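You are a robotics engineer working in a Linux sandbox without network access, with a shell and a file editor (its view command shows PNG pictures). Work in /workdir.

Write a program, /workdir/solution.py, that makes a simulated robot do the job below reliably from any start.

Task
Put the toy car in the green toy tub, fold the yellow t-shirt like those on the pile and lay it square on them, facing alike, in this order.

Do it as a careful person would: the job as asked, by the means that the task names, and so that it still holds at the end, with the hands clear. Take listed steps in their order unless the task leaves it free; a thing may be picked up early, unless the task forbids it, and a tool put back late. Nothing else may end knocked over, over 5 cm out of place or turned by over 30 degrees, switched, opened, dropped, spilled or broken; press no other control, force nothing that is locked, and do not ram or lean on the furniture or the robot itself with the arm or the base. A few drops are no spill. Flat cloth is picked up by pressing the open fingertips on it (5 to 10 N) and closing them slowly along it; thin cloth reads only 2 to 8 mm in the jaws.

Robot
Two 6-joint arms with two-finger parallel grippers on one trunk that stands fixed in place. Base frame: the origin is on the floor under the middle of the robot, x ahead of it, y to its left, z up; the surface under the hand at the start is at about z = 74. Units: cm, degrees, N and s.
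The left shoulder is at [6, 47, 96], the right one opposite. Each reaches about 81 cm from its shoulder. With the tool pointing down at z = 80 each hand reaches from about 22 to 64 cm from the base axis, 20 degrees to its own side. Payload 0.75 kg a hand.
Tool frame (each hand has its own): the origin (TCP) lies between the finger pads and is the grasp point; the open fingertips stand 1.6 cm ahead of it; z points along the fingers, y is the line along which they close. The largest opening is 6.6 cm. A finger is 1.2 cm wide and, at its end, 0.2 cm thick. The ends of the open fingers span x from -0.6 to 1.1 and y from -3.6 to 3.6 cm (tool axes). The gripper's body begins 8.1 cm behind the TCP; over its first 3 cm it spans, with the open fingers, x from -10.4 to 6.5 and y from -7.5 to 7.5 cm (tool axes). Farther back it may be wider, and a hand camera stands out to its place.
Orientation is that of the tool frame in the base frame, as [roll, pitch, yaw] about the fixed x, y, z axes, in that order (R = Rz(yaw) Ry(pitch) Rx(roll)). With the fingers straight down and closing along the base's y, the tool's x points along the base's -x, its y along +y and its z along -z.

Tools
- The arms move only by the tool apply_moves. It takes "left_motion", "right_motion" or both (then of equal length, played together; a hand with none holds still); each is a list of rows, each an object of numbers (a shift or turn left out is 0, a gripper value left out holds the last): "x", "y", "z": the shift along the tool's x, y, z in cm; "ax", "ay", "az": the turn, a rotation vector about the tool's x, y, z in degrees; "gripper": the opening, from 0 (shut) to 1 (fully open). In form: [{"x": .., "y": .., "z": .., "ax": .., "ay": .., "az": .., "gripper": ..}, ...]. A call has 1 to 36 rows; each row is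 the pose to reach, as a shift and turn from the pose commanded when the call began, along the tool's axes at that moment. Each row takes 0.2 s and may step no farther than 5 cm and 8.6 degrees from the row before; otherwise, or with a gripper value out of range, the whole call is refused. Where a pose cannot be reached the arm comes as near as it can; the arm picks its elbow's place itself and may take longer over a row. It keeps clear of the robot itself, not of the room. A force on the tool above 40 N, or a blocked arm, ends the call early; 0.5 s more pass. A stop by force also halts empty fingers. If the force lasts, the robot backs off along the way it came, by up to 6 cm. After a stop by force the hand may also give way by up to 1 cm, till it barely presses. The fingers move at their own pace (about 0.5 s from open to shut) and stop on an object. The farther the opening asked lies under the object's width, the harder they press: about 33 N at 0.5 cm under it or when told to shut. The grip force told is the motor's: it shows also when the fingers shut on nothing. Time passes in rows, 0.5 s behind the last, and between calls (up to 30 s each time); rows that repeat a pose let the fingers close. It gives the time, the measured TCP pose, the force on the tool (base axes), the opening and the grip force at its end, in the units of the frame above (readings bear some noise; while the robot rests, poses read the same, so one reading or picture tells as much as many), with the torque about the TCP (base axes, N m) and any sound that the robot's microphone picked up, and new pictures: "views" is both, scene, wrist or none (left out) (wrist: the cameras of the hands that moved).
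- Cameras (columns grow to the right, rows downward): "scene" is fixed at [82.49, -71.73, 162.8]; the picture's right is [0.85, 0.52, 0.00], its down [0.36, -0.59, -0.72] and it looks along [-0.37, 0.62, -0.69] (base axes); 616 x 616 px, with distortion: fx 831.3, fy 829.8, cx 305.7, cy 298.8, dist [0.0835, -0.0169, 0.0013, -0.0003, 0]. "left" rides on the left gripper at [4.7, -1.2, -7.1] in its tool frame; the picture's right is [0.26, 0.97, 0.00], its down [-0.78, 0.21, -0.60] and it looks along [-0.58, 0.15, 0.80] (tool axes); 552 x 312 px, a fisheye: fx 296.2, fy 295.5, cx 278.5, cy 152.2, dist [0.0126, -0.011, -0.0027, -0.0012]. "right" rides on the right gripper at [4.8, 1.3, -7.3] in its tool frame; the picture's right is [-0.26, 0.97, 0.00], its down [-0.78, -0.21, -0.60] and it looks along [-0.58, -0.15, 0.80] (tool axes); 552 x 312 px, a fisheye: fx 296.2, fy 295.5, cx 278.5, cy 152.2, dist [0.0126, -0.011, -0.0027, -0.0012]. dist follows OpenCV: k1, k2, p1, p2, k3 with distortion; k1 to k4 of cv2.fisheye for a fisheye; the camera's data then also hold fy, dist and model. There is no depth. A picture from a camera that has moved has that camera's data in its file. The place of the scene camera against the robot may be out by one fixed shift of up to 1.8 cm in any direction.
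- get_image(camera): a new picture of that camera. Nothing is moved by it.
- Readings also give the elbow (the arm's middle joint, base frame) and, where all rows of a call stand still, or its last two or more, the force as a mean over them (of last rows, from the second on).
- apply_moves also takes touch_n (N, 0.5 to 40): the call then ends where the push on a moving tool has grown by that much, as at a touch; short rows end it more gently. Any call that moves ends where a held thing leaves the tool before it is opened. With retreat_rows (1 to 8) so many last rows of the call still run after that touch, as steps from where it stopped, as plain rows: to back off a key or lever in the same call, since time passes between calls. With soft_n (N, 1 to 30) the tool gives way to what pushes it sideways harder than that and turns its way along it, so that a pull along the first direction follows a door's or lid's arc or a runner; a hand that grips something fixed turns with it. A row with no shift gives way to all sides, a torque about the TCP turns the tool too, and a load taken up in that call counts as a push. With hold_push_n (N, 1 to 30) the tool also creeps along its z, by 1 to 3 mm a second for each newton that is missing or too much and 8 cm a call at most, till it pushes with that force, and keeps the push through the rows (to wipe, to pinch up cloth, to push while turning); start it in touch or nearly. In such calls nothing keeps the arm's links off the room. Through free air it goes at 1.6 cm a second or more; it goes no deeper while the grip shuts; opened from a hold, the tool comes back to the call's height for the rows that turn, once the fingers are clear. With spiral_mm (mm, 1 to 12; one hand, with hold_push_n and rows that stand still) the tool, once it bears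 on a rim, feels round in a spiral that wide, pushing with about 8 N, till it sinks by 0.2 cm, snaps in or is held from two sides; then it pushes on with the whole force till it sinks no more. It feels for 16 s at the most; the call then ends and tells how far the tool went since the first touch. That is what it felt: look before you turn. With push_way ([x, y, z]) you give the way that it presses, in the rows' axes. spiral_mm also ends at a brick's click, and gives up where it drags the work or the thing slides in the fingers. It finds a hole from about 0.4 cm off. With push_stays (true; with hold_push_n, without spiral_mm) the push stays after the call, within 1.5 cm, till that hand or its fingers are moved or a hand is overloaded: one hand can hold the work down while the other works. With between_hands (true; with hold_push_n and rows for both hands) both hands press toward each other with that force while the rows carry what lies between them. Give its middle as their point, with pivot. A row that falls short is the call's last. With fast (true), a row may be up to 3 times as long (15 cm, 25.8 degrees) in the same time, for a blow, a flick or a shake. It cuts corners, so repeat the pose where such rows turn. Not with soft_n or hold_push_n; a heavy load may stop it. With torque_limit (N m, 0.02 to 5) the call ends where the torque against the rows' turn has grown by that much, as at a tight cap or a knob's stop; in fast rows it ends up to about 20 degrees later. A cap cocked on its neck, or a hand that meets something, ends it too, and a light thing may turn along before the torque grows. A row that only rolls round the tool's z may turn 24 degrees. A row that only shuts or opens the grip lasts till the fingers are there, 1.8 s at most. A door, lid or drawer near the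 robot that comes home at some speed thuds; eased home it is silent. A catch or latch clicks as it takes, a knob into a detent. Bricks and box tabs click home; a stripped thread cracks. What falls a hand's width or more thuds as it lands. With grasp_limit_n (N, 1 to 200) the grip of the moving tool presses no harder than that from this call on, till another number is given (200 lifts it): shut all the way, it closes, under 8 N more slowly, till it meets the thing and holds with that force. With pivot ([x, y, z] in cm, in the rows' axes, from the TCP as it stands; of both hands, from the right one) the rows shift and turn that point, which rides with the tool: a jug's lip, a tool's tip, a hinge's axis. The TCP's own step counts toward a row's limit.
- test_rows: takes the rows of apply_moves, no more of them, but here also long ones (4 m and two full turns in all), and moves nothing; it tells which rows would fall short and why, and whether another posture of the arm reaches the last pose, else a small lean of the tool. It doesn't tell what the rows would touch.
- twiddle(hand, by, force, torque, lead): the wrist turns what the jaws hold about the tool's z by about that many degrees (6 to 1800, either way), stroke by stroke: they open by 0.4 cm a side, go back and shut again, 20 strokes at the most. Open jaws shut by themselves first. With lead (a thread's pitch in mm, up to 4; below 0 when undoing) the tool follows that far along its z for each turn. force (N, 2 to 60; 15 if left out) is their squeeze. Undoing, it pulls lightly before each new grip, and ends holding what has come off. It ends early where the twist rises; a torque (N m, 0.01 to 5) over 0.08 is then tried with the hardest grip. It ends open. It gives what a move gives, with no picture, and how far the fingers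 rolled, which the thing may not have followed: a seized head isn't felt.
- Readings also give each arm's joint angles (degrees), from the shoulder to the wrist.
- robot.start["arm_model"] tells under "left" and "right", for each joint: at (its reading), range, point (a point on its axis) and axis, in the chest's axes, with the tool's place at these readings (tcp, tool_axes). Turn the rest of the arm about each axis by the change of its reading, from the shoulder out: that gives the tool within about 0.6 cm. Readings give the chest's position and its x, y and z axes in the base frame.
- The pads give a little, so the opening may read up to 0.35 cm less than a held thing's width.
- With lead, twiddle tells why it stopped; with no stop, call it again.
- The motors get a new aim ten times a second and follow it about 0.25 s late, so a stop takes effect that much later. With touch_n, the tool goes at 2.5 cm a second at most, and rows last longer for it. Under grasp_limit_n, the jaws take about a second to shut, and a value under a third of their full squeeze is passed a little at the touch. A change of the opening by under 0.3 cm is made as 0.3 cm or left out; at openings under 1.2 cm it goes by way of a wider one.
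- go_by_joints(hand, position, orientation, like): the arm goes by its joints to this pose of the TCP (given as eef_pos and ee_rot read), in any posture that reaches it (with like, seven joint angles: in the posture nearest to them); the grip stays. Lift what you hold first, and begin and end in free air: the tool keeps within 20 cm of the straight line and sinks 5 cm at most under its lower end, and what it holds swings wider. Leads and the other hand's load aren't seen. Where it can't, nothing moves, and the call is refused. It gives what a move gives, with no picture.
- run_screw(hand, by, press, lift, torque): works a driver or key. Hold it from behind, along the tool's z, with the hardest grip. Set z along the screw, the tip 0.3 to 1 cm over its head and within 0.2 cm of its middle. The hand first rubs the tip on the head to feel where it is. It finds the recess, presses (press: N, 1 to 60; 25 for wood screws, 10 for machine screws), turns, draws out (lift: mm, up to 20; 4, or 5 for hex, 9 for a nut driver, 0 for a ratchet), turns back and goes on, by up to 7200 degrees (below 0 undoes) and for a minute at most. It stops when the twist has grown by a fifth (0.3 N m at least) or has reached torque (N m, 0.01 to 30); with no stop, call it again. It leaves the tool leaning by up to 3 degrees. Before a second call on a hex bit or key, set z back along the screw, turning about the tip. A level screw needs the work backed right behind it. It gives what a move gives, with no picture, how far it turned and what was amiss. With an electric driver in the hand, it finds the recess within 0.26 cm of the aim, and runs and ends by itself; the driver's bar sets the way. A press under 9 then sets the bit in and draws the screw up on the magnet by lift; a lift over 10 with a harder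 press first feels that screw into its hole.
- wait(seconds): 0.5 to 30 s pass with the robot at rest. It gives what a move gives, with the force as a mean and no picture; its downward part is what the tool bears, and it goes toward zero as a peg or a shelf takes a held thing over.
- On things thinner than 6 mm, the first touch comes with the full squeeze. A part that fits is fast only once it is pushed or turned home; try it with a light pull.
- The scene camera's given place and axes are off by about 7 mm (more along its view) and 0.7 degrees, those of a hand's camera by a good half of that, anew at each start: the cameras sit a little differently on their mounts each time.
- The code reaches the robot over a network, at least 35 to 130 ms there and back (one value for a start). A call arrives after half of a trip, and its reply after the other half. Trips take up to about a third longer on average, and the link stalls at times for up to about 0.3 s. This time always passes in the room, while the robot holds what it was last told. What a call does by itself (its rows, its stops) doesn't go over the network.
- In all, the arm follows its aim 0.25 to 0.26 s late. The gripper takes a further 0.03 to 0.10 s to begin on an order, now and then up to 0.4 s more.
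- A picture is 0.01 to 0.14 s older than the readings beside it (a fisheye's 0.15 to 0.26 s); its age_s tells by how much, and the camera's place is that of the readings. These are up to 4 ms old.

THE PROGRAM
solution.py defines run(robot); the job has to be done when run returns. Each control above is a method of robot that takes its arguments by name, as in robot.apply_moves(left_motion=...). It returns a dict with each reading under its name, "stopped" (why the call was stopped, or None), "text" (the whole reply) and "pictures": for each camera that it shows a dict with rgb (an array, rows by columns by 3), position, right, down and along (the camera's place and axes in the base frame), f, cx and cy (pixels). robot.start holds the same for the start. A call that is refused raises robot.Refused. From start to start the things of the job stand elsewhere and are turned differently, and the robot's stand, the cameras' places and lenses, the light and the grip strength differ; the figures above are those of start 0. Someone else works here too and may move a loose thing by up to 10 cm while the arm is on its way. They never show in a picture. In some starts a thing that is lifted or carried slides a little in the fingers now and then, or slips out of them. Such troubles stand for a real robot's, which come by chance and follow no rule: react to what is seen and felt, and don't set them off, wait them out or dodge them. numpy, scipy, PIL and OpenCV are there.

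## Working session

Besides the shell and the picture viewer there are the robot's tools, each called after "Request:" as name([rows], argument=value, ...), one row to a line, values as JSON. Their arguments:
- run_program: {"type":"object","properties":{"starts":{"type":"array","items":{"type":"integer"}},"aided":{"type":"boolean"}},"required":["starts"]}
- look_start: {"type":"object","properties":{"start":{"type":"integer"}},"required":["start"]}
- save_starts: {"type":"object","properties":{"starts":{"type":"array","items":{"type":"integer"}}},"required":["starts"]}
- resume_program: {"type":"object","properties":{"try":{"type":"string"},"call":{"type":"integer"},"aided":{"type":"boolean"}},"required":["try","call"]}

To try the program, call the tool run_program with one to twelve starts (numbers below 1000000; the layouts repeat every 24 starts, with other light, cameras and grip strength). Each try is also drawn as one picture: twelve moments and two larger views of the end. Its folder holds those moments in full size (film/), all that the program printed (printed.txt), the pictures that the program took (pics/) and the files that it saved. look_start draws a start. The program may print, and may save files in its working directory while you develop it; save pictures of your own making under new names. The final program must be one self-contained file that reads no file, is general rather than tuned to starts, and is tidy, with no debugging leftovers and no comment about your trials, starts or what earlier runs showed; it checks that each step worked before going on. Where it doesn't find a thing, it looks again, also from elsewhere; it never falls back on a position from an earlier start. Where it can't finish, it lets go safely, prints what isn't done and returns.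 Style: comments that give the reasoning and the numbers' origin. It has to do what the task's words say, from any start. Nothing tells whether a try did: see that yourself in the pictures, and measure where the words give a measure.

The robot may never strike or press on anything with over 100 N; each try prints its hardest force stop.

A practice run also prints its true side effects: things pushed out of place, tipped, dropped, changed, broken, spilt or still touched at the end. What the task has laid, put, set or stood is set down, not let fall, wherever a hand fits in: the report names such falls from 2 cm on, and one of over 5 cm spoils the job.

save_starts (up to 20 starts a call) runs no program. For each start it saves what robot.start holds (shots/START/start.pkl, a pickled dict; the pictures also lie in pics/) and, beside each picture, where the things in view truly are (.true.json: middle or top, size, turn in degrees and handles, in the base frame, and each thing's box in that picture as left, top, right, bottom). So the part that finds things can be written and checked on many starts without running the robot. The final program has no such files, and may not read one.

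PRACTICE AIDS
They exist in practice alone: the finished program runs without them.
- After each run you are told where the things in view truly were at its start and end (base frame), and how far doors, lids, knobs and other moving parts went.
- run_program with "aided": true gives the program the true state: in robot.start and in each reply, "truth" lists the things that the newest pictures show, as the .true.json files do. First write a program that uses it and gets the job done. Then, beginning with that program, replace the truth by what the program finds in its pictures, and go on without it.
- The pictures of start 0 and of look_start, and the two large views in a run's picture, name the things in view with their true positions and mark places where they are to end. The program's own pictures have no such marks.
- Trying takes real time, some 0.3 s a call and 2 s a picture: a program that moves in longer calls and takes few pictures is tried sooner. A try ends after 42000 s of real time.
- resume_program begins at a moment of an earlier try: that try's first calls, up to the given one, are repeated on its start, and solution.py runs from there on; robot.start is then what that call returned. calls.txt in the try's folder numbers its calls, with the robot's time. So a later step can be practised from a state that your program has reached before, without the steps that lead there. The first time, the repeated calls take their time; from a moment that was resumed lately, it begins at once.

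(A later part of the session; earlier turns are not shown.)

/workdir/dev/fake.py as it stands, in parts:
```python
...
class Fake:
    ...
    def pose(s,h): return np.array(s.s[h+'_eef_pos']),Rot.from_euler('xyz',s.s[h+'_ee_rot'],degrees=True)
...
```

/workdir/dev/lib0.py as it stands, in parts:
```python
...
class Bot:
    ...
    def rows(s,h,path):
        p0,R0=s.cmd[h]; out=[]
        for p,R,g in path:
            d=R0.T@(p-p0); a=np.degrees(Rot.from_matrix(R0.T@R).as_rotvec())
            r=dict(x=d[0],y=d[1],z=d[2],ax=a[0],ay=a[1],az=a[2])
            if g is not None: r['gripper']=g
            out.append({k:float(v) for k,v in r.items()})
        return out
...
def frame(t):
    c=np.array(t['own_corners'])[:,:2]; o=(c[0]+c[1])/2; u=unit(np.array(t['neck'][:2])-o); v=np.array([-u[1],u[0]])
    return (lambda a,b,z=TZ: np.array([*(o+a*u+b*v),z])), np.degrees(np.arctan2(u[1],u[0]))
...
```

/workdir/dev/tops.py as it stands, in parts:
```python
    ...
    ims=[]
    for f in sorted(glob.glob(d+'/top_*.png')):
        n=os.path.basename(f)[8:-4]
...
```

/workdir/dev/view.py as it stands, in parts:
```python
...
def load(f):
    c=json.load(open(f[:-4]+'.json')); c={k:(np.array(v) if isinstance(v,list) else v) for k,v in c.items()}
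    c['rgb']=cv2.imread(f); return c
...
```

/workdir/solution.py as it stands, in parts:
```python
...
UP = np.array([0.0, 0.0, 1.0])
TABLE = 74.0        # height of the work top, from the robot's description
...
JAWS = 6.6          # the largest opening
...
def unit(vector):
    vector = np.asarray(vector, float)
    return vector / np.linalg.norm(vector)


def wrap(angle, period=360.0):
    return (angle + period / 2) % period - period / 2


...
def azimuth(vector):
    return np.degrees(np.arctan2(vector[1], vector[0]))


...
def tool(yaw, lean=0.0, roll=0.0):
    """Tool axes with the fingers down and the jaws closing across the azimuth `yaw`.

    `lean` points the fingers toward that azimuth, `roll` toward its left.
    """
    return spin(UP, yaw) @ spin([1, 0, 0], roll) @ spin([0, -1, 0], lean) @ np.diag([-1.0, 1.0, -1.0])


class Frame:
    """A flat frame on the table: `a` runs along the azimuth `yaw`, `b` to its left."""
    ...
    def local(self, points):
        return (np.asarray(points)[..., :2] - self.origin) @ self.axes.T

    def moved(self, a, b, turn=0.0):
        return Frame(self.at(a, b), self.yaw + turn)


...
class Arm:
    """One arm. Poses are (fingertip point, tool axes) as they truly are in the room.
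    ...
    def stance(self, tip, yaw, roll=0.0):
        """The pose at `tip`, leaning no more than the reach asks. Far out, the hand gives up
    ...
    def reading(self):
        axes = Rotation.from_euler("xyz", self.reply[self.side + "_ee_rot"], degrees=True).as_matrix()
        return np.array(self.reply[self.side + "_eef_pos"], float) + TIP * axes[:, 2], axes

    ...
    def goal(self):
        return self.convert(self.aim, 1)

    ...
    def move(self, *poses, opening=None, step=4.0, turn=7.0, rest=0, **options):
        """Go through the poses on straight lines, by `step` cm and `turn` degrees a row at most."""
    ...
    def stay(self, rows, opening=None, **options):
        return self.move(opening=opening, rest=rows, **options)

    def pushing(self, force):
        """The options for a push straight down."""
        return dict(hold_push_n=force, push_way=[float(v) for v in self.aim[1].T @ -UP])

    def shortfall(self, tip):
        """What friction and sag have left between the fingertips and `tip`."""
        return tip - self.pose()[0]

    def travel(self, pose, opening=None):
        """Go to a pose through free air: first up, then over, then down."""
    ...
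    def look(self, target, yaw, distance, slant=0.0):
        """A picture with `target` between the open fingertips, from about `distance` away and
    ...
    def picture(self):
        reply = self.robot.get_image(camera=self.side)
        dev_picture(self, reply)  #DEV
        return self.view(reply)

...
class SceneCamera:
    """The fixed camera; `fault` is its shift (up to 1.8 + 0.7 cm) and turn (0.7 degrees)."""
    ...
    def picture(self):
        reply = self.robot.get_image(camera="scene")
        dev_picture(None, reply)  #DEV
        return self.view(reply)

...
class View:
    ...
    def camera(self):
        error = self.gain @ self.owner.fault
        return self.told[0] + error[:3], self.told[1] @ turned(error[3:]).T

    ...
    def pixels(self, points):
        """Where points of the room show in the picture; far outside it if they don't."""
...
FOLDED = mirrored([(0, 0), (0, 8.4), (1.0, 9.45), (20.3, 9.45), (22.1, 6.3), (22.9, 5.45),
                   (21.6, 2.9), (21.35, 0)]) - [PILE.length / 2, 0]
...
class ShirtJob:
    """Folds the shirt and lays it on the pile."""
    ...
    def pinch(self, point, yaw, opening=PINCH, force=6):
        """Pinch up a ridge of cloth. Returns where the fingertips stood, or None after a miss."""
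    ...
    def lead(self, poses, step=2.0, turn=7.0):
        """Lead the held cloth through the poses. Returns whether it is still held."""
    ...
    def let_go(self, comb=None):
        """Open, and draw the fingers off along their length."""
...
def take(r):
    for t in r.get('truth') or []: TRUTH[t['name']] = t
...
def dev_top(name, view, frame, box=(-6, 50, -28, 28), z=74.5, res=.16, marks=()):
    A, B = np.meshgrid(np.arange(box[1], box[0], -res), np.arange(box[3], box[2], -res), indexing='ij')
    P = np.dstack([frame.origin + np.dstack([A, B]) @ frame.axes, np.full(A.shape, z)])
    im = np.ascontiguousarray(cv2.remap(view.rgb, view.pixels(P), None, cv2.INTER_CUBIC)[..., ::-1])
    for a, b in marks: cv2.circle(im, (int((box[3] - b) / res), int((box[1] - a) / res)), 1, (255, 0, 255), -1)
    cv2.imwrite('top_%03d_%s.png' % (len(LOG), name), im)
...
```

View /workdir/dev/s.jpg

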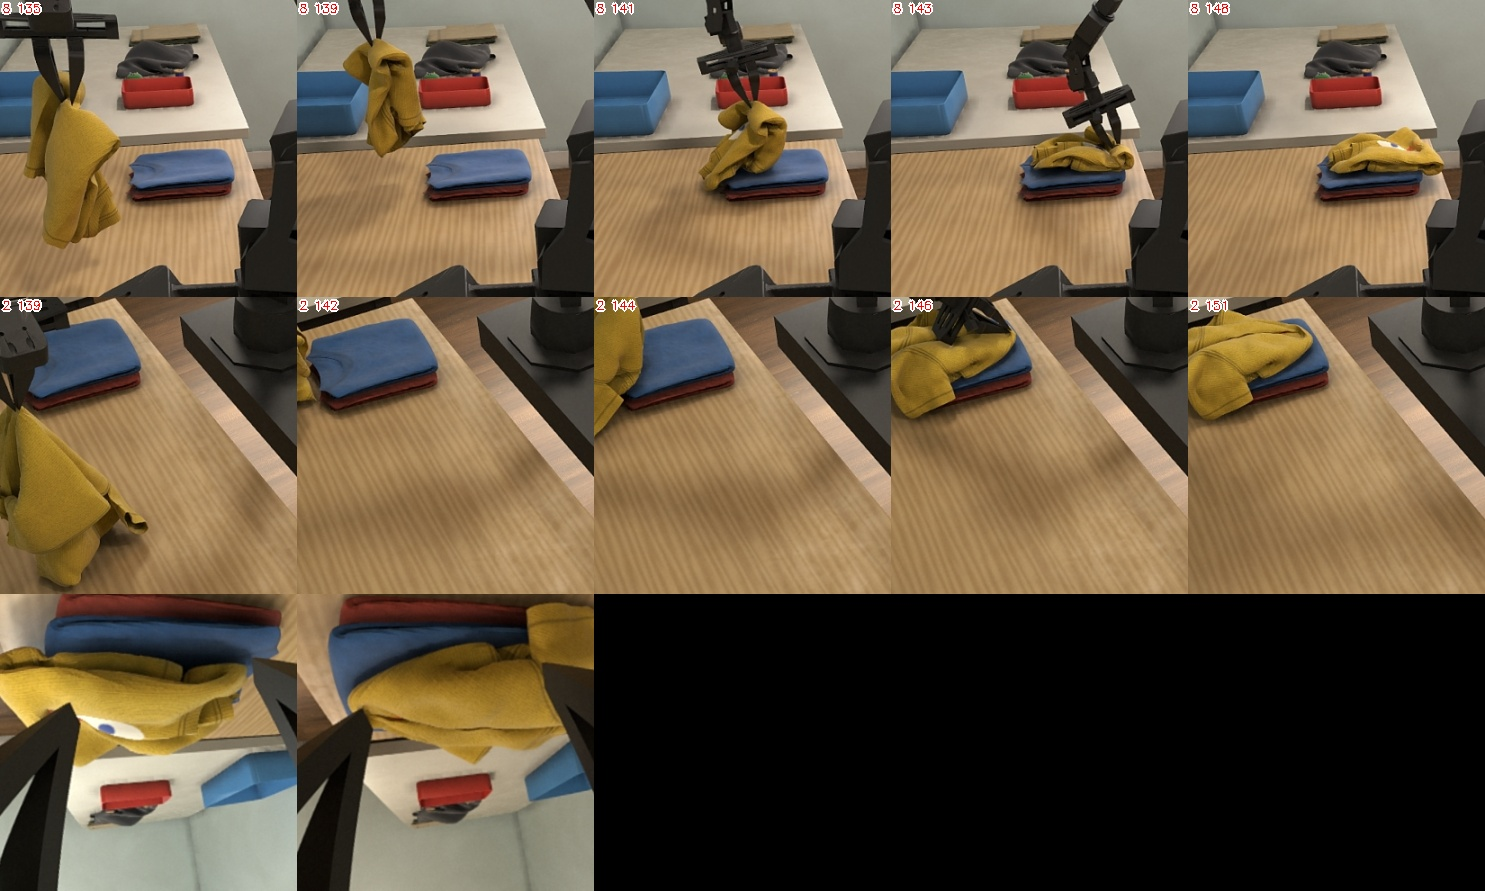

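```bash
cd /workdir && sed -n 84,94p runs/011_start2/calls.txt | cut -c1-200; grep -nE "CALIB|STRIP|TRACK|^8[5-9] |^9[0-3] " -A1 runs/011_start2/log.txt | cut -c1-230 | tail -32; nproc; free -g | head -2
```

```text
84 156.0 s apply_moves
85 157.9 s apply_moves
86 159.5 s apply_moves
87 162.5 s apply_moves
88 162.7 s get_image
89 163.8 s apply_moves
90 163.9 s get_image
91 167.8 s apply_moves
92 169.1 s apply_moves
93 171.7 s apply_moves
94 178.3 s apply_moves
9:CALIB [0.4 0.4 0.4 0.5 0.4 0.5 0.3 0.5 0.4] [-0.2 -0.  -0.5 -0.5 -1.9  0.9  0.   0.1  0.   0.2  0.1 -0.  -0.1  0.2
10-  0. ] [ 26.12 -28.7 ] 8.79
--
53:TRACK [ 25.38 -30.05] 9.83 0.84
54-  TRUTH yellow t-shirt {'centre': [48.3, -25.1, 74.4], 'corners': [[22.9, -13.3, 74.2], [27.7, -37.9, 75.4], [66.8, -37.9, 74.1], [54.5, 1.8, 74.3]], 'top_z': 76.7, 'own_corners': [[27.6, -35.9, 75.5], [22.9, -13.3, 74.2], [55.
--
67:TRACK [ 24.87 -29.73] 7.73 0.73
68-  TRUTH yellow t-shirt {'centre': [47.9, -23.1, 74.5], 'corners': [[23.1, -13.2, 74.2], [27.5, -38.3, 75.2], [67.9, -32.6, 74.8], [56.5, 0.3, 74.2]], 'top_z': 76.7, 'own_corners': [[27.8, -32.4, 76.3], [23.1, -13.2, 74.2], [56.
--
83:TRACK [ 23.93 -28.06] 4.62 0.95
84-  TRUTH yellow t-shirt {'centre': [47.0, -22.8, 74.5], 'corners': [[23.9, -16.6, 77.0], [25.4, -36.6, 75.2], [67.4, -32.3, 75.1], [55.1, 0.3, 74.1]], 'top_z': 77.2, 'own_corners': [[25.8, -30.5, 76.2], [24.0, -17.6, 75.0], [55.
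--
96:85 let_go<turn_sleeve r 157.9 [ 59.  -26.9  76.4] err [-0.   1.2 -0.5] F [-2.4, 0.9, 3.6] op 2.94 0.1  
97:86 let_go<turn_sleeve r 159.5 [ 57.7 -29.4  83.2] err [-0.   0.4 -1.5] F [8.3, 0.9, -5.5] op 3.0 0.0  
98:87 look<look_at r 162.5 [ 29.3 -23.1 111.2] err [-0.1 -0.1 -1.1] F [-4.6, -3.3, -6.1] op 6.59 0.0  
99:TRACK [ 24.56 -27.39] 0.93 0.77
100-  TRUTH yellow t-shirt {'centre': [47.3, -26.2, 74.7], 'corners': [[23.9, -17.2, 75.0], [25.3, -36.5, 75.2], [66.4, -34.8, 74.9], [66.2, -17.1, 75.1]], 'top_z': 77.1, 'own_corners': [[25.9, -30.4, 76.2], [24.2, -22.5, 75.2], [
--
103:89 look<look_at r 163.8 [ 28.3 -22.8 111.2] err [ 0.1 -0.  -0.6] F [2.8, 2.7, -1.3] op 6.59 0.0  
104:STRIP neck 42.46 width [19.5, 19.6, 19.6, 19.4, 19.2, 19.1, 19.0, 18.8, 18.8, 18.6]
105-  TRUTH yellow t-shirt {'centre': [47.3, -26.2, 74.7], 'corners': [[23.9, -17.2, 75.0], [25.3, -36.5, 75.2], [66.4, -34.8, 74.9], [66.2, -17.1, 75.1]], 'top_z': 77.1, 'own_corners': [[25.9, -30.4, 76.2], [24.2, -22.5, 75.2], [
--
107:91 set_on<pinch r 167.8 [ 27.2 -27.9  78.5] err [0.5 0.3 0.6] F [1.2, 1.9, 3.9] op 3.51 0.1  
108:92 set_on<pinch r 169.1 [ 27.2 -28.   74.8] err [0.7 0.4 0.6] F [1.7, 0.0, 3.5] op 3.51 0.1  
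109:93 set_on<pinch r 171.7 [ 26.5 -28.3  74.8] err [ 0.8  0.3 -0.6] F [1.4, 0.2, 7.7] op 3.51 0.4  
110-94 pinch<fold_hem r 178.3 [ 26.5 -28.3  73.4] err [0.7 0.4 0.8] F [-1.3, -1.3, 8.9] op 0.43 9.9  
2
               total        used        free      shared  buff/cache   available
Mem:               3           0           3           0           0           3
```

```bash
cd /workdir && sed -n 104,112p runs/011_start2/calls.txt; grep -E "PACKET" -A1 runs/011_start2/log.txt | head -2 | cut -c1-600; python3 - <<'E'
import pickle
s=pickle.load(open('/workdir/shots/2/start.pkl','rb'))
print(s.keys()); print(s['arm_model']['right'])
E
cat dev/cam.py | head -30
```

```text
104 195.2 s get_image
105 200.7 s apply_moves
106 200.9 s get_image
107 204.0 s apply_moves
108 204.1 s get_image
109 204.3 s get_image
110 208.2 s apply_moves
111 209.4 s apply_moves
112 212.0 s apply_moves
PACKET [ 39.05 -26.91] 2.54 length 21.04 width [19.6, 19.5, 19.0, 18.8, 18.5, 18.2]
  TRUTH yellow t-shirt {'centre': [48.1, -25.7, 75.6], 'corners': [[38.7, -16.8, 75.9], [40.1, -35.4, 76.2], [59.0, -34.7, 74.8], [58.7, -16.8, 75.0]], 'top_z': 79.5, 'own_corners': [[47.4, -28.6, 75.2], [54.4, -25.2, 78.1], [52.3, -28.3, 74.9], [52.5, -23.6, 75.2]], 'lies_open': 0.27, 'neck': [59.6, -25.7, 74.2]}
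dict_keys(['stopped', 'text', 'time', 'left_eef_pos', 'left_ee_rot', 'left_force', 'left_moment', 'left_opening', 'left_grasp_force', 'left_joint angles', 'left_elbow', 'right_eef_pos', 'right_ee_rot', 'right_force', 'right_moment', 'right_opening', 'right_grasp_force', 'right_joint angles', 'right_elbow', 'chest position', 'chest axes', 'pictures', 'arm_model'])
{'at': [24.89, 17.43, 0.0, 80.63, -0.01, 83.3, 24.68], 'range': [[-175.0, 175.0], [-104.0, 70.0], [0.0, 0.0], [2.0, 178.0], [-175.0, 175.0], [-105.0, 126.0], [-175.0, 175.0]], 'point': [[6.0, -47.0, -4.81], [6.0, -47.0, 0.0], [6.0, -47.0, 0.0], [19.31, -40.83, 26.84], [37.27, -32.49, 24.03], [46.25, -28.32, 22.63], [46.02, -28.43, 12.16]], 'axis': [[0.0, 0.0, 1.0], [-0.4209, 0.9071, 0.0], [0.0, 0.0, 0.0], [-0.4209, 0.9071, 0.0], [0.8981, 0.4167, -0.1402], [-0.4209, 0.9071, -0.0001], [-0.0216, -0.0101, -0.9997]], 'slides': [False, False, False, False, False, False, False], 'tcp': [45.83, -28.53, 2.66], 'tool_axes': [[-0.9998, -0.0029, 0.0208], [-0.0031, 0.9999, -0.0101], [-0.0208, -0.0101, -0.9997]]}
def project(c,P):
    P=np.asarray(P,float); d=P-c['position']; X=d@c['right'];Y=d@c['down'];Z=d@c['along']; k=c['dist']
    if c['model']=='fisheye':
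        r=np.hypot(X,Y); t=np.arctan2(r,Z); t2=t*t; s=t*(1+t2*(k[0]+t2*(k[1]+t2*(k[2]+t2*k[3]))))/np.maximum(r,1e-9)
        x,y=X*s,Y*s; bad=t>1.25
    else:
        Zs=np.maximum(Z,1e-3); x,y=X/Zs,Y/Zs; r2=x*x+y*y; bad=(Z<1)|(r2>1); s=1+r2*(k[0]+r2*(k[1]+r2*k[4]))
        x,y=x*s+2*k[2]*x*y+k[3]*(r2+2*x*x), y*s+k[2]*(r2+2*y*y)+2*k[3]*x*y
    uv=np.stack([c['f']*x+c['cx'],c['fy']*y+c['cy']],-1); uv[bad]=-1e4
    return uv
def rectify(c,o,u,v,a0,a1,b0,b1,res=.1,z=74.3):
    A,B=np.meshgrid(np.arange(a1,a0,-res),np.arange(b1,b0,-res),indexing='ij')
    P=np.dstack([o[0]+A*u[0]+B*v[0],o[1]+A*u[1]+B*v[1],np.full(A.shape,z)])
    uv=project(c,P).astype(np.float32)
    return cv2.remap(c['rgb'],uv[...,0],uv[...,1],cv2.INTER_CUBIC)
def rays(c,uv):
    uv=np.asarray(uv,np.float64).reshape(-1,1,2); K=np.array([[c['f'],0,c['cx']],[0,c['fy'],c['cy']],[0,0,1.]]); k=np.asarray(c['dist'],float)
    if c['model']=='fisheye':
        x=(uv[:,0]-[c['cx'],c['cy']])/[c['f'],c['fy']]; td=np.maximum(np.hypot(*x.T),1e-9); t=td.copy()
        for _ in range(6): t2=t*t; t=td/(1+t2*(k[0]+t2*(k[1]+t2*(k[2]+t2*k[3]))))
        d=np.c_[x*(np.sin(t)/td)[:,None],np.cos(t)]
    else:
        x=cv2.undistortPoints(uv,K,k)[:,0]; d=np.c_[x,np.ones(len(x))]; d/=np.linalg.norm(d,axis=1)[:,None]
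    return d@np.array([c['right'],c['down'],c['along']])
```

```bash
cd /workdir && mkdir -p dev/x && cat > dev/x/base.py <<'E'

# ---------------------------------------------------------------- experiment harness (dev only)
import base64, os
class Proxy:
    def __init__(s, robot, first): s._r, s.start = robot, first
    def __getattr__(s, k): return getattr(s._r, k)
def restore(robot):
    global left, right, scene, job
    take(robot.start); st = pickle.loads(base64.b64decode(STATE)); px = Proxy(robot, st['first'])
    left, right, scene = Arm(px, 'left'), Arm(px, 'right'), SceneCamera(px)
    r = robot.wait(seconds=.5)
    for arm in (left, right): arm.reply = r; arm.aim = arm.reading(); arm.fault = np.array(st['fault'][arm.side], float); arm.grip = min(1, r[arm.side + '_opening'] / 6.5)
    job = ShirtJob(right, scene, Frame(st['shirt'][:2], st['shirt'][2])); job.pile = Frame(st['pile'][:2], st['pile'][2])
    log('RESUME', robot.start.get('time'), r['time']); return r['time'] - .5
def snap(name, point, radius=17, cams=('scene', 'left')):
    for cam in cams:
        v = {'scene': scene, 'left': left, 'right': right}[cam].picture(); pos, ax = v.camera()
        f = unit(point - pos); rt = unit(np.cross(f, UP)); dn = np.cross(f, rt); u, w = np.meshgrid(*[np.linspace(-radius, radius, 300)] * 2)
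        cv2.imwrite('top_%03d_%s.png' % (len(LOG), name), cv2.remap(v.rgb, v.pixels(point + u[..., None] * rt + w[..., None] * dn), None, cv2.INTER_CUBIC)[..., ::-1])
def observer(point, where):
    f = unit(point - where); sight = unit(-left.lens); off = np.degrees(np.arctan2(-sight[0], sight[2]))
    left.travel((np.array(where, float), tool(azimuth(f), np.degrees(np.arccos(-f[2])) - off)), opening=JAWS)
def top(name, frame, z, box=(-6, 30, -18, 18), marks=()):
    v = right.look(frame.at((box[0] + box[1]) / 2, 0, z), frame.yaw, 40 if box[1] < 40 else 50, 5 if box[1] < 40 else 12); dev_top(name, v, frame, box, z, .12, marks)
    t = TRUTH.get('yellow t-shirt'); log('TOP', name, 'top_z', t['top_z'], 'centre', frame.local(t['centre']), t['centre'][2], 'neck', frame.local(t['neck']), t['neck'][2], 'own', np.c_[frame.local(t['own_corners']), np.array(t['own_corners'])[:, 2]].round(1).tolist(), 'corners', frame.local(t['corners']).round(1).tolist()); return v
MARKS = np.vstack([np.linspace(p, q, 5) for p, q in zip(FOLDED, FOLDED[1:])]) + [11.45, 0]
E
cat > dev/xb.py <<'E'
"""xb.py exp.py start 'shirt x,y,yaw' 'pile x,y,yaw' [run] : builds an experiment for resume_program"""
import sys,glob,pickle,base64,re,numpy as np,os
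exp,start=sys.argv[1],int(sys.argv[2]); run=sys.argv[5] if len(sys.argv)>5 else '011'
first=pickle.load(open(f'/workdir/shots/{start}/start.pkl','rb'))
first={k:v for k,v in first.items() if k!='pictures'}|{'pictures':{c:{'position':list(map(float,p['position']))} for c,p in first['pictures'].items()}}
log=open(f'/workdir/runs/{run}_start{start}/log.txt').read()
fault=[float(x) for x in re.search(r'CALIB \[[^\]]*\] \[([^\]]*)\]',log).group(1).split()]
st=dict(first=first,fault=dict(right=fault,left=[0]*15),shirt=eval(sys.argv[3]),pile=eval(sys.argv[4]))
src=''.join(open(f).read() for f in sorted(glob.glob('/workdir/dev/src/*.py')))+'\nSTATE = %r\n'%base64.b64encode(pickle.dumps(st,2))+open('/workdir/dev/x/base.py').read()+open('/workdir/dev/x/'+exp).read()
compile(src,'s','exec'); open('/workdir/solution.py','w').write(src)
E
cat > dev/x/h1.py <<'E'

def scoop(packet, tilt, depth, opening):
    """lower finger slides under the fold edge"""
    axes = tool(packet.yaw + 90, 0, -tilt); low = -np.sign(axes[2, 1]) * axes[:, 1] * opening / 2
    at = lambda a, z: (packet.at(a, 0, TABLE + z) - low, axes)
    right.travel(at(-2.5, 4), opening=opening); right.move(at(-2.5, .5), step=2, rest=1)
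    fix = right.shortfall(at(-2.5, .5)[0]) * [1, 1, 0]
    right.move((at(-2.5, .5)[0] + fix, axes), rest=5, **right.pushing(3))
    snap('sc', packet.at(3, 0, 77), 12, ('scene',))
    right.move((right.goal()[0] + (depth + 2.5) * packet.ahead, axes), step=1, **right.pushing(3))
    snap('sc', packet.at(3, 0, 77), 12, ('scene',))
    tip = right.pose()[0]; right.move((tip + .3 * UP, axes)); right.stay(3, opening=0, grasp_limit_n=30)
    return tip
def run(robot):
    t = restore(robot); packet, pile = job.shirt, job.pile; k = int(np.argmin(np.abs(np.array([204.0, 204.15, 204.3]) - robot.start.get('time', t)))); k = int(os.urandom(1)[0] % 3) if 'time' not in robot.start else k
    log('VARIANT', k); observer(np.array([45, -50, 88.]), np.array([42, 0, 97.]))
    yaw = packet.yaw + 90
    if k == 0: start = job.pinch(packet.at(2.3, 0, TABLE + 1.5), yaw, 6.6, 7)
    else: start = scoop(packet, (0, 40, 58)[k], 3.5, 5.5)
    a0 = packet.local(start)[0]
    way = [(right.goal()[0] + 3 * UP, right.goal()[1])] + [right.stance(packet.at(a, 0, TABLE + z), yaw, r) for a, z, r in ((a0 + 3, 10, -20 * (k > 0)), (a0 + 8, 19, 0), (a0 + 10, 28, 0))]
    job.lead(way[:2]); snap('lift', packet.at(9, 0, 80), 16, ('scene',))
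    job.lead(way[2:]); hang = way[-1][0]; snap('hang', hang - 11 * UP, 16, ('scene',))
    topz = TABLE + 4.2; over, turn = pile.at(13, 0, topz + 24), wrap(pile.yaw - packet.yaw) - 180
    way = [right.stance(hang + (over - hang) * t, yaw + turn * t) for t in np.linspace(0, 1, 13)[1:]]
    job.lead(way[:6], turn=6); snap('hang', way[5][0] - 11 * UP, 16, ('left',)); job.lead(way[6:], turn=6)
    end = -11.45 + (2.5, 3.0, 3.0)[k]; T = np.linspace(0, 1, 9)
    way = [right.stance(pile.at(13 + (end - 13) * t, 0, topz + 1.8 + 18.5 * (1 - t ** 1.3)), yaw + turn, (0, 40, 40)[k] * t) for t in T]
    job.lead(way[:5], step=1.5); snap('lay', pile.at(0, 0, 84), 16, ('left',)); job.lead(way[5:], step=1.5)
    right.stay(3, opening=(4.5, 3, 3)[k]); tip, axes = right.goal(); right.move((tip - 5 * axes[:, 2], axes), (tip - 5 * axes[:, 2] + 4 * UP, axes), step=1.5)
    top('end', pile.moved(-11.45, 0), 80, marks=MARKS); snap('end', pile.at(0, 0, 80), 16, ('left',))
E
python3 dev/xb.py h1.py 2 "(39.05,-26.4,2.5)" "(37,-67.9,-5)" && python3 - <<'E'
# kinematic dry run
import sys; sys.path.insert(0,'/workdir/dev'); import os; os.makedirs('/tmp/fk',exist_ok=True); os.chdir('/tmp/fk')
from fake import *
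src=open('/workdir/solution.py').read()
for t in (204.0,204.15,204.3):
    g={}; exec(compile(src,'s','exec'),g); f=Fake(2,g); f.arms={h:g['Arm'](f,h) for h in('left','right')}; f.start['time']=t; f.wait=lambda seconds: dict(f.s,time=1.); g['TRUTH']['yellow t-shirt']=dict(top_z=0,centre=[0,0,0],neck=[0,0,0],own_corners=[[0,0,0]],corners=[[0,0,0]]); g['run'](f); print(f.t)
E
```

```text
  !! reach right 37 [16, 17] [ 34. -65. 110.] [ 53. -17. 119. -49.]
41.40000000000001
  !! reach right 37 [18, 19] [ 34. -65. 110.] [ 53. -17. 119. -49.]
42.00000000000001
  !! reach right 38 [18, 19] [ 34. -65. 110.] [ 53. -17. 119. -49.]
42.400000000000006
```

Request:
resume_program(try="011_start2", call=107, aided=true)

```text
start 2: the program ran to its end; ended at 250 s after 22 calls; force stops 0; side effects: none; picture: runs/012_start2/film.png
truly, at the start (base frame, cm): toy car middle [34.1, 5.4, 76.2], turned 75.0 degrees; toy tub top [47.3, 14.6, 74.4], turned -100.0 degrees; yellow t-shirt middle [49.2, -24.7, 74.2], its own corners (two of the hem, then the upper outer ends) [[28.9, -44.7, 74.2], [23.8, -11.8, 74.2], [56.7, 2.0, 74.3], [64.5, -47.9, 74.3]], the middle of its top edge [69.2, -21.6, 74.2], 100% lying open; green toy tub middle [47.3, 14.6, 76.2], turned -100.0 degrees
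truly, at the end (base frame, cm): toy car middle [47.4, 14.5, 76.6], turned 80.0 degrees; toy tub top [47.3, 14.6, 74.4], turned -100.0 degrees; yellow t-shirt middle [35.0, -66.5, 80.0], its own corners (two of the hem, then the upper outer ends) [[35.5, -62.9, 81.5], [44.8, -75.4, 80.0], [39.4, -63.3, 80.3], [40.2, -68.0, 80.0]], the middle of its top edge [44.5, -70.3, 79.6], 25% lying open; green toy tub middle [47.3, 14.6, 76.2], turned -100.0 degrees; folded blue t-shirt middle [37.0, -67.7, 77.1], turned -96.0 degrees; folded red t-shirt middle [38.0, -68.0, 75.0], turned -99.0 degrees
```

Request:
resume_program(try="011_start2", call=108, aided=true)

```text
start 2: the program ran to its end; ended at 250 s after 25 calls; force stops 1, the hardest at 49 N; side effects: none; picture: runs/013_start2/film.png
truly, at the start (base frame, cm): toy car middle [34.1, 5.4, 76.2], turned 75.0 degrees; toy tub top [47.3, 14.6, 74.4], turned -100.0 degrees; yellow t-shirt middle [49.2, -24.7, 74.2], its own corners (two of the hem, then the upper outer ends) [[28.9, -44.7, 74.2], [23.8, -11.8, 74.2], [56.7, 2.0, 74.3], [64.5, -47.9, 74.3]], the middle of its top edge [69.2, -21.6, 74.2], 100% lying open; green toy tub middle [47.3, 14.6, 76.2], turned -100.0 degrees
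truly, at the end (base frame, cm): toy car middle [47.4, 14.5, 76.6], turned 80.0 degrees; toy tub top [47.3, 14.6, 74.4], turned -100.0 degrees; yellow t-shirt middle [48.1, -25.7, 75.6], its own corners (two of the hem, then the upper outer ends) [[47.4, -28.6, 75.2], [54.4, -25.2, 78.1], [52.3, -28.3, 74.9], [52.5, -23.6, 75.2]], the middle of its top edge [59.6, -25.7, 74.2], 27% lying open; green toy tub middle [47.3, 14.6, 76.2], turned -100.0 degrees; folded blue t-shirt middle [37.0, -67.7, 77.1], turned -96.0 degrees; folded red t-shirt middle [38.0, -68.0, 75.0], turned -99.0 degrees
```

Request:
resume_program(try="011_start2", call=109, aided=true)

```text
start 2: the program ran to its end; ended at 251 s after 25 calls; force stops 1, the hardest at 40 N; side effects: none; picture: runs/014_start2/film.png
truly, at the start (base frame, cm): toy car middle [34.1, 5.4, 76.2], turned 75.0 degrees; toy tub top [47.3, 14.6, 74.4], turned -100.0 degrees; yellow t-shirt middle [49.2, -24.7, 74.2], its own corners (two of the hem, then the upper outer ends) [[28.9, -44.7, 74.2], [23.8, -11.8, 74.2], [56.7, 2.0, 74.3], [64.5, -47.9, 74.3]], the middle of its top edge [69.2, -21.6, 74.2], 100% lying open; green toy tub middle [47.3, 14.6, 76.2], turned -100.0 degrees
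truly, at the end (base frame, cm): toy car middle [47.4, 14.5, 76.6], turned 80.0 degrees; toy tub top [47.3, 14.6, 74.4], turned -100.0 degrees; yellow t-shirt middle [48.1, -25.7, 75.6], its own corners (two of the hem, then the upper outer ends) [[47.4, -28.6, 75.2], [54.4, -25.2, 78.1], [52.3, -28.3, 74.9], [52.5, -23.6, 75.2]], the middle of its top edge [59.6, -25.7, 74.2], 27% lying open; green toy tub middle [47.3, 14.6, 76.2], turned -100.0 degrees; folded blue t-shirt middle [37.0, -67.7, 77.1], turned -96.0 degrees; folded red t-shirt middle [38.0, -68.0, 75.0], turned -99.0 degrees
```

```bash
cd /workdir; ls -lt --time-style=full-iso runs | head -5
```

```text
total 180
drwxr-xr-x 4 agent agent 4096 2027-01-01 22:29:01.762478751 +0000 014_start2
drwxr-xr-x 4 agent agent 4096 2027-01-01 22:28:01.186476196 +0000 013_start2
drwxr-xr-x 4 agent agent 4096 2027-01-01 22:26:40.674472801 +0000 012_start2
drwxr-xr-x 4 agent agent 4096 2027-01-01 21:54:10.110390529 +0000 011_start10
```

```bash
cd /workdir && for r in 012 013 014; do grep -vE "^  TRUTH" runs/${r}_start2/log.txt | cut -c1-250 | awk -v r=$r 'r=="012" || NR<11'; done; cat > dev/row.py <<'E'
import sys,cv2,glob,numpy as np,os
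# row.py height cols run1 run2 ... : all top_*.png of these runs, a new row per run
h,cols=int(sys.argv[1]),int(sys.argv[2]); rows=[]; only=os.environ.get('N','').split(',') if os.environ.get('N') else None
for r in sys.argv[3:]:
  for d in sorted(glob.glob(f'/workdir/runs/{r}*' if '_' not in r else f'/workdir/runs/{r}')):
    ims=[]
    for f in sorted(glob.glob(d+'/top_*.png')):
        if only and os.path.basename(f)[8:-4] not in only: continue
        im=cv2.imread(f); im=cv2.resize(im,(h,h),interpolation=cv2.INTER_AREA); t=os.path.basename(d).replace('start','')+' '+os.path.basename(f)[4:-4]
        cv2.putText(im,t,(2,12),0,.42,(255,255,255),3); cv2.putText(im,t,(2,12),0,.42,(0,0,200),1); ims.append(im)
    while len(ims)%cols and not os.environ.get('F'): ims.append(np.zeros((h,h,3),np.uint8))
    rows+=ims
while len(rows)%cols: rows.append(np.zeros((h,h,3),np.uint8))
cv2.imwrite('/workdir/dev/s.jpg',np.vstack([np.hstack(rows[i:i+cols]) for i in range(0,len(rows),cols)]),[1,88])
E
python3 dev/row.py 250 6 012 013
```

```text
RESUME 204.0 205.1
VARIANT 0
1 observer<run l 208.8 [42.  0. 97.] err [ 0.4  0.6 -0.5] F [-6.3, 6.0, 1.5] op 6.59 0.0  
2 set_on<pinch r 212.7 [ 41.4 -26.5  79.9] err [0.6 0.5 0.5] F [1.9, 1.4, 4.2] op 6.59 0.1  
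3 set_on<pinch r 213.9 [ 41.4 -26.6  76.3] err [0.6 0.5 0.4] F [-1.1, 0.1, 4.5] op 6.59 0.1  
4 set_on<pinch r 216.5 [ 40.8 -27.   76.3] err [ 0.9  0.7 -1.6] F [-3.0, -1.1, 11.1] op 6.59 0.0  
5 pinch<run r 219.6 [ 40.8 -27.   73.8] err [1.1 0.6 0.5] F [-2.5, -1.4, 10.2] op 0.65 22.4  
6 pinch<run r 220.8 [ 40.8 -27.1  75.8] err [ 0.4  0.2 -0.6] F [5.6, 3.4, -4.5] op 0.62 22.1  
PINCH off [ 0.46  0.11 -1.24] 0.62 22.1
7 lead<run r 222.6 [ 44.9 -26.3  84. ] err [-0.2  0.1 -0.8] F [-3.2, -0.4, -4.3] op 0.62 21.5  
9 lead<run r 225.7 [ 52.  -25.8 101.9] err [ 0.1  0.4 -0.2] F [-16.8, -5.3, -7.5] op 0.62 21.4  
11 lead<run r 230.2 [ 51.1 -47.  102.1] err [ 0.5  0.6 -0.8] F [14.1, 0.1, 2.2] op 0.59 21.0  
13 lead<run r 234.6 [ 50.5 -68.3 102.2] err [ 0.3  0.5 -0.6] F [-15.2, 7.7, -6.4] op 0.57 21.0  
14 lead<run r 238.3 [ 39.5 -67.2  91. ] err [ 0.6  0.6 -0.8] F [9.2, -4.3, -1.2] op 0.57 20.6  
16 lead<run r 241.5 [ 28.6 -66.2  80.1] err [0.9 0.5 0.1] F [2.9, -0.8, 3.6] op 0.59 20.9  
17 run<<module> r 243.3 [ 28.6 -66.2  80.1] err [0.9 0.6 0. ] F [1.2, 0.8, 0.4] op 4.48 0.0  
18 run<<module> r 245.4 [ 28.7 -66.2  89. ] err [ 0.1  1.  -1. ] F [0.2, 0.6, -5.8] op 4.48 0.0  
19 look<top r 249.7 [ 34.4 -64.7 109.7] err [-0.1  0.1 -0.6] F [-9.8, 4.2, -5.9] op 6.59 0.1  
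TOP end top_z 83.4 centre [9.34 1.22] 80.0 neck [19.13 -1.74] 79.6 own [[9.5, 4.9, 81.5], [19.9, -6.8, 80.0], [13.4, 4.8, 80.3], [14.6, 0.2, 80.0]] corners [[2.7, -7.6], [19.8, -7.7], [20.1, 6.6], [0.2, 10.5]]
RESUME 204.1 205.2
VARIANT 1
1 observer<run l 208.9 [42.  0. 97.] err [ 0.4  0.7 -0.5] F [-7.9, 6.4, 0.2] op 6.59 0.1  
2 scoop<run r 213.1 [ 39.8 -27.1  80.1] err [0.6 0.6 0.3] F [1.0, 1.2, 4.4] op 5.51 0.0  
3 scoop<run r 214.4 [ 39.9 -26.9  76.7] err [0.3 0.3 0.2] F [-3.6, -2.4, 5.2] op 5.51 0.0  
4 scoop<run r 216.2 [ 39.5 -27.3  76.7] err [ 0.7  0.6 -0.3] F [-2.8, -0.1, 9.5] op 5.48 0.0  
6 scoop<run r 217.7 [ 45.5 -27.   75.5] err [-4.9  0.5  0.8] F [1.0, 0.6, 0.9] op 5.51 0.1 stopped in row 4 (right hand): the force on the tool passed its limit at 49 N (t 
8 scoop<run r 218.7 [ 40.6 -26.5  76.6] err [-0.2 -0.4 -0.3] F [-2.2, -4.1, -0.1] op 5.51 0.1  
9 scoop<run r 220.5 [ 40.6 -26.5  76.6] err [-0.2 -0.3 -0.3] F [-1.7, -2.9, -0.3] op 0.0 25.8  
10 lead<run r 222.3 [ 42.6 -26.8  83.8] err [-0.5 -0.2 -0.8] F [-2.5, -0.8, -4.0] op 0.0 25.5  
RESUME 204.3 205.4
VARIANT 2
1 observer<run l 209.1 [42.  0. 97.] err [ 0.5  0.6 -0.5] F [-7.5, 6.8, 1.0] op 6.59 0.0  
2 scoop<run r 213.3 [ 39.2 -26.9  81. ] err [0.5 0.4 0.3] F [-1.1, 0.9, 3.2] op 5.51 0.0  
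3 scoop<run r 214.6 [ 39.3 -26.8  77.5] err [0.4 0.2 0.2] F [-2.9, -1.9, 5.5] op 5.51 0.0  
4 scoop<run r 216.4 [ 38.8 -27.   77.5] err [ 0.8  0.3 -0.3] F [-3.3, -0.1, 9.3] op 5.45 0.1  
6 scoop<run r 218.0 [ 44.7 -26.7  76.4] err [-4.5  0.5  0.9] F [2.4, -0.2, 2.7] op 5.51 0.0 stopped in row 4 (right hand): the force on the tool passed its limit at 40 N (t 
8 scoop<run r 219.0 [ 40.2 -26.2  77.6] err [-0.2 -0.3 -0.4] F [-0.3, -3.3, -4.2] op 5.48 0.0  
9 scoop<run r 220.6 [ 40.2 -26.2  77.6] err [-0.2 -0.3 -0.4] F [-1.1, -1.9, -1.4] op 0.0 22.5  
10 lead<run r 223.1 [ 42.3 -26.8  83.8] err [-0.7 -0.1 -0.4] F [-7.9, -3.4, 1.1] op 0.0 22.7  
```

View /workdir/dev/s.jpg

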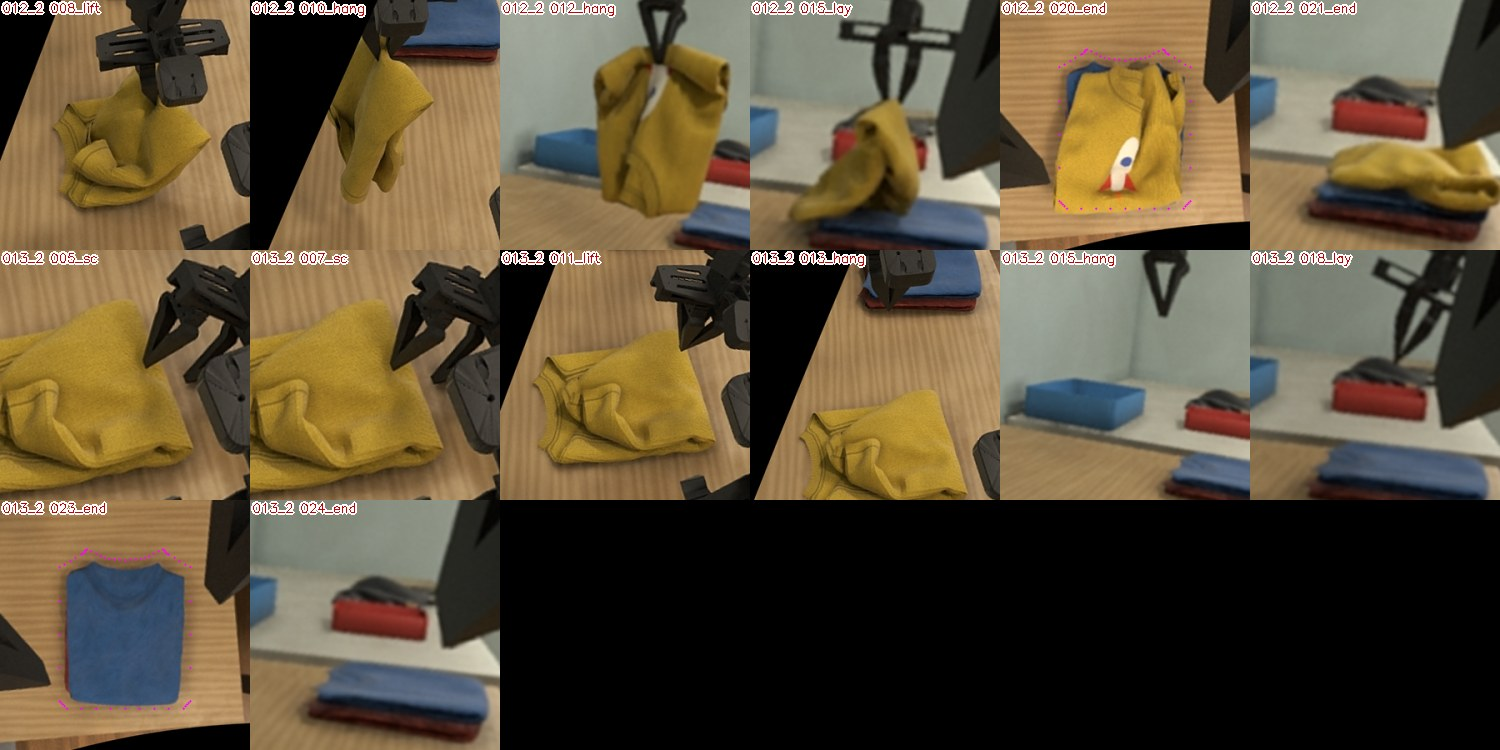

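```bash
cd /workdir
sed -i "s#^src=#import os; V=os.environ.get('V','0')\nsrc=#; s#'\\\\nSTATE = %r\\\\n'%#'\\\\nV = '+V+'\\\\nSTATE = %r\\\\n'%#" dev/xb.py && tail -3 dev/xb.py && cat > dev/x/f1.py <<'E'

def fold(a, b, w, to, h, roll, early=1.3, z=3., name='f'):
    s = job.shirt; yaw = s.yaw + 90; start = job.pinch(s.at(a, b), yaw, w, 7); end = s.at(*to, TABLE + z)
    L = np.linalg.norm(end - start); T = np.linspace(0, 1, 17)[1:]
    way = [right.stance(start + (end - start) * t + UP * h * min(1, 1.15 * np.sin(np.pi * t), 1.3 * t * L / h), yaw, roll * min(1, early * t)) for t in T]
    job.lead(way[:6], step=1.5); snap(name, s.at(16, 0, 78), 17, ('scene',)); job.lead(way[6:], step=1.5); job.let_go()
def run(robot):
    restore(robot); s = job.shirt; log('VARIANT', V)
    if V == 0: fold(2.5, 0, 6.6, (36, 0), 4, 60, 5)
    if V == 1: fold(2.6, 6.5, 3.5, (37, 6.5), 10, 45); 
    if V == 2:
        fold(2.6, 6.5, 3.5, (12, 6.5), 3, 55); fold(2.6, -6.5, 3.5, (14, -6.5), 3, 55); top('cuff', s, 75.5, (-3, 45, -24, 24))
    top('end', s, 75.5, (-3, 45, -24, 24)); snap('end', s.at(28, 0, 76), 17, ('scene',))
E
cat > dev/dry.py <<'E'
import sys; sys.path.insert(0,'/workdir/dev'); import os; os.makedirs('/tmp/fk',exist_ok=True); os.chdir('/tmp/fk')
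from fake import *
src=open('/workdir/solution.py').read()
g={}; exec(compile(src,'/workdir/solution.py','exec'),g); f=Fake(int(sys.argv[1]),g); f.arms={h:g['Arm'](f,h) for h in('left','right')}; f.start['time']=0; f.wait=lambda seconds: dict(f.s,time=1.); g['TRUTH']['yellow t-shirt']=dict(top_z=0,centre=[0,0,0],neck=[0,0,0],own_corners=[[0,0,0]],corners=[[0,0,0]]); g['run'](f); print('dry',round(f.t))
E
cat > dev/x2.sh <<'E'
#!/bin/bash
# x2.sh exp variant stage(strip|packet|"x,y,yaw")
cd /workdir; case $3 in strip) S="(24.6,-26.9,1.)";; packet) S="(39.05,-26.4,2.5)";; *) S="($3)";; esac
V=$2 python3 dev/xb.py $1.py 2 "$S" "(37,-67.9,-5)" && python3 dev/dry.py 2
E
chmod +x dev/x2.sh; for v in 2 1 0; do dev/x2.sh f1 $v strip; done
```

```text
import os; V=os.environ.get('V','0')
src=''.join(open(f).read() for f in sorted(glob.glob('/workdir/dev/src/*.py')))+'\nV = '+V+'\nSTATE = %r\n'%base64.b64encode(pickle.dumps(st,2))+open('/workdir/dev/x/base.py').read()+open('/workdir/dev/x/'+exp).read()
compile(src,'s','exec'); open('/workdir/solution.py','w').write(src)
  !! reach right 33 [2] [ 42. -33.  81.] [ 56.  13. 119. -77.]
  !! reach right 35 [14, 15] [ 32. -22. 114.] [ 55.   6. 119.  40.]
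  !! reach right 39 [0, 1] [ 32. -22. 113.] [ 55.   6. 118.  40.]
dry 40
  !! reach right 22 [14, 15] [ 32. -22. 114.] [ 55.   6. 119.  40.]
dry 26
  !! reach right 11 [14] [ 40. -27.  81.] [ 56.  20. 118. -72.]
  !! reach right 14 [0, 1] [ 41. -27.  81.] [ 57.  20. 118. -73.]
  !! reach right 22 [13, 14] [ 32. -22. 114.] [ 55.   6. 119.  40.]
dry 25
```

Request:
resume_program(try="011_start2", call=90, aided=true)

```text
start 2: the program ran to its end; ended at 199 s after 14 calls; force stops 0; side effects: none; picture: runs/015_start2/film.png
truly, at the start (base frame, cm): toy car middle [34.1, 5.4, 76.2], turned 75.0 degrees; toy tub top [47.3, 14.6, 74.4], turned -100.0 degrees; yellow t-shirt middle [49.2, -24.7, 74.2], its own corners (two of the hem, then the upper outer ends) [[28.9, -44.7, 74.2], [23.8, -11.8, 74.2], [56.7, 2.0, 74.3], [64.5, -47.9, 74.3]], the middle of its top edge [69.2, -21.6, 74.2], 100% lying open; green toy tub middle [47.3, 14.6, 76.2], turned -100.0 degrees
truly, at the end (base frame, cm): toy car middle [47.4, 14.5, 76.6], turned 80.0 degrees; toy tub top [47.3, 14.6, 74.4], turned -100.0 degrees; yellow t-shirt middle [54.5, -26.0, 75.4], its own corners (two of the hem, then the upper outer ends) [[59.6, -26.4, 77.9], [59.4, -25.5, 78.0], [58.6, -28.4, 75.1], [58.8, -23.9, 75.1]], the middle of its top edge [65.9, -26.0, 74.2], 28% lying open; green toy tub middle [47.3, 14.6, 76.2], turned -100.0 degrees
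```

```bash
cd /workdir && dev/x2.sh f1 1 strip >/dev/null
```

```text
(no output)
```

Request:
resume_program(try="011_start2", call=90, aided=true)

```text
start 2: the program ran to its end; ended at 193 s after 14 calls; force stops 0; side effects: none; picture: runs/016_start2/film.png
truly, at the start (base frame, cm): toy car middle [34.1, 5.4, 76.2], turned 75.0 degrees; toy tub top [47.3, 14.6, 74.4], turned -100.0 degrees; yellow t-shirt middle [49.2, -24.7, 74.2], its own corners (two of the hem, then the upper outer ends) [[28.9, -44.7, 74.2], [23.8, -11.8, 74.2], [56.7, 2.0, 74.3], [64.5, -47.9, 74.3]], the middle of its top edge [69.2, -21.6, 74.2], 100% lying open; green toy tub middle [47.3, 14.6, 76.2], turned -100.0 degrees
truly, at the end (base frame, cm): toy car middle [47.4, 14.5, 76.6], turned 80.0 degrees; toy tub top [47.3, 14.6, 74.4], turned -100.0 degrees; yellow t-shirt middle [55.5, -24.0, 75.5], its own corners (two of the hem, then the upper outer ends) [[53.3, -18.0, 77.0], [58.6, -20.1, 77.0], [59.9, -28.3, 75.6], [61.0, -23.7, 75.3]], the middle of its top edge [67.7, -26.5, 74.2], 28% lying open; green toy tub middle [47.3, 14.6, 76.2], turned -100.0 degrees
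```

```bash
cd /workdir && dev/x2.sh f1 2 strip >/dev/null
```

```text
(no output)
```

Request:
resume_program(try="011_start2", call=90, aided=true)

```text
start 2: the program crashed; ended at 195 s after 16 calls; force stops 0; side effects: none; picture: runs/017_start2/film.png
truly, at the start (base frame, cm): toy car middle [34.1, 5.4, 76.2], turned 75.0 degrees; toy tub top [47.3, 14.6, 74.4], turned -100.0 degrees; yellow t-shirt middle [49.2, -24.7, 74.2], its own corners (two of the hem, then the upper outer ends) [[28.9, -44.7, 74.2], [23.8, -11.8, 74.2], [56.7, 2.0, 74.3], [64.5, -47.9, 74.3]], the middle of its top edge [69.2, -21.6, 74.2], 100% lying open; green toy tub middle [47.3, 14.6, 76.2], turned -100.0 degrees
truly, at the end (base frame, cm): toy car middle [47.4, 14.5, 76.6], turned 80.0 degrees; toy tub top [47.3, 14.6, 74.4], turned -100.0 degrees; yellow t-shirt middle [46.1, -25.7, 75.0], its own corners (two of the hem, then the upper outer ends) [[24.9, -27.4, 75.2], [32.3, -20.3, 78.6], [57.7, -28.4, 75.6], [58.2, -24.0, 75.2]], the middle of its top edge [65.3, -26.2, 74.2], 49% lying open; folded red t-shirt middle [38.0, -68.0, 75.0], turned -99.0 degrees; folded blue t-shirt middle [37.0, -67.7, 77.1], turned -96.0 degrees; green toy tub middle [47.3, 14.6, 76.2], turned -100.0 degrees
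Traceback (most recent call last):
  File "solution.py", line 1097, in run
    fold(2.6, 6.5, 3.5, (12, 6.5), 3, 55); fold(2.6, -6.5, 3.5, (14, -6.5), 3, 55); top('cuff', s, 75.5, (-3, 45, -24, 24))
                                           ~~~~^^^^^^^^^^^^^^^^^^^^^^^^^^^^^^^^^^^
  File "solution.py", line 1089, in fold
    L = np.linalg.norm(end - start); T = np.linspace(0, 1, 17)[1:]
                       ~~~~^~~~~~~
TypeError: unsupported operand type(s) for -: 'float' and 'NoneType'
```

```bash
cd /workdir && for r in 015 016 017; do grep -E "VARIANT|PINCH|TOP|stopped|REACH" runs/${r}_start2/log.txt | cut -c1-250; done; python3 dev/row.py 300 5 015 016 017
```

```text
VARIANT 0
PINCH off [0.4  0.13 0.06] 0.32 33.5
TOP end top_z 79.1 centre [29.91  0.38] 75.4 neck [41.31  0.18] 74.2 own [[35.0, -0.1, 77.9], [34.8, 0.8, 78.0], [34.0, -2.1, 75.1], [34.2, 2.4, 75.1]] corners [[21.1, 9.7], [21.3, -9.1], [40.6, -8.8], [40.6, 9.1]]
VARIANT 1
PINCH off [0.16 0.22 0.3 ] 0.73 16.5
TOP end top_z 79.2 centre [30.95  2.36] 75.5 neck [43.1  -0.35] 74.2 own [[28.9, 8.4, 77.0], [34.1, 6.2, 77.0], [35.3, -2.0, 75.6], [36.5, 2.6, 75.3]] corners [[21.6, -6.6], [41.1, -9.1], [43.7, 8.4], [24.0, 12.1]]
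VARIANT 2
PINCH off [0.16 0.22 0.3 ] 0.68 27.3
PINCH off [0.2  0.19 0.08] 0.0 22.6
```

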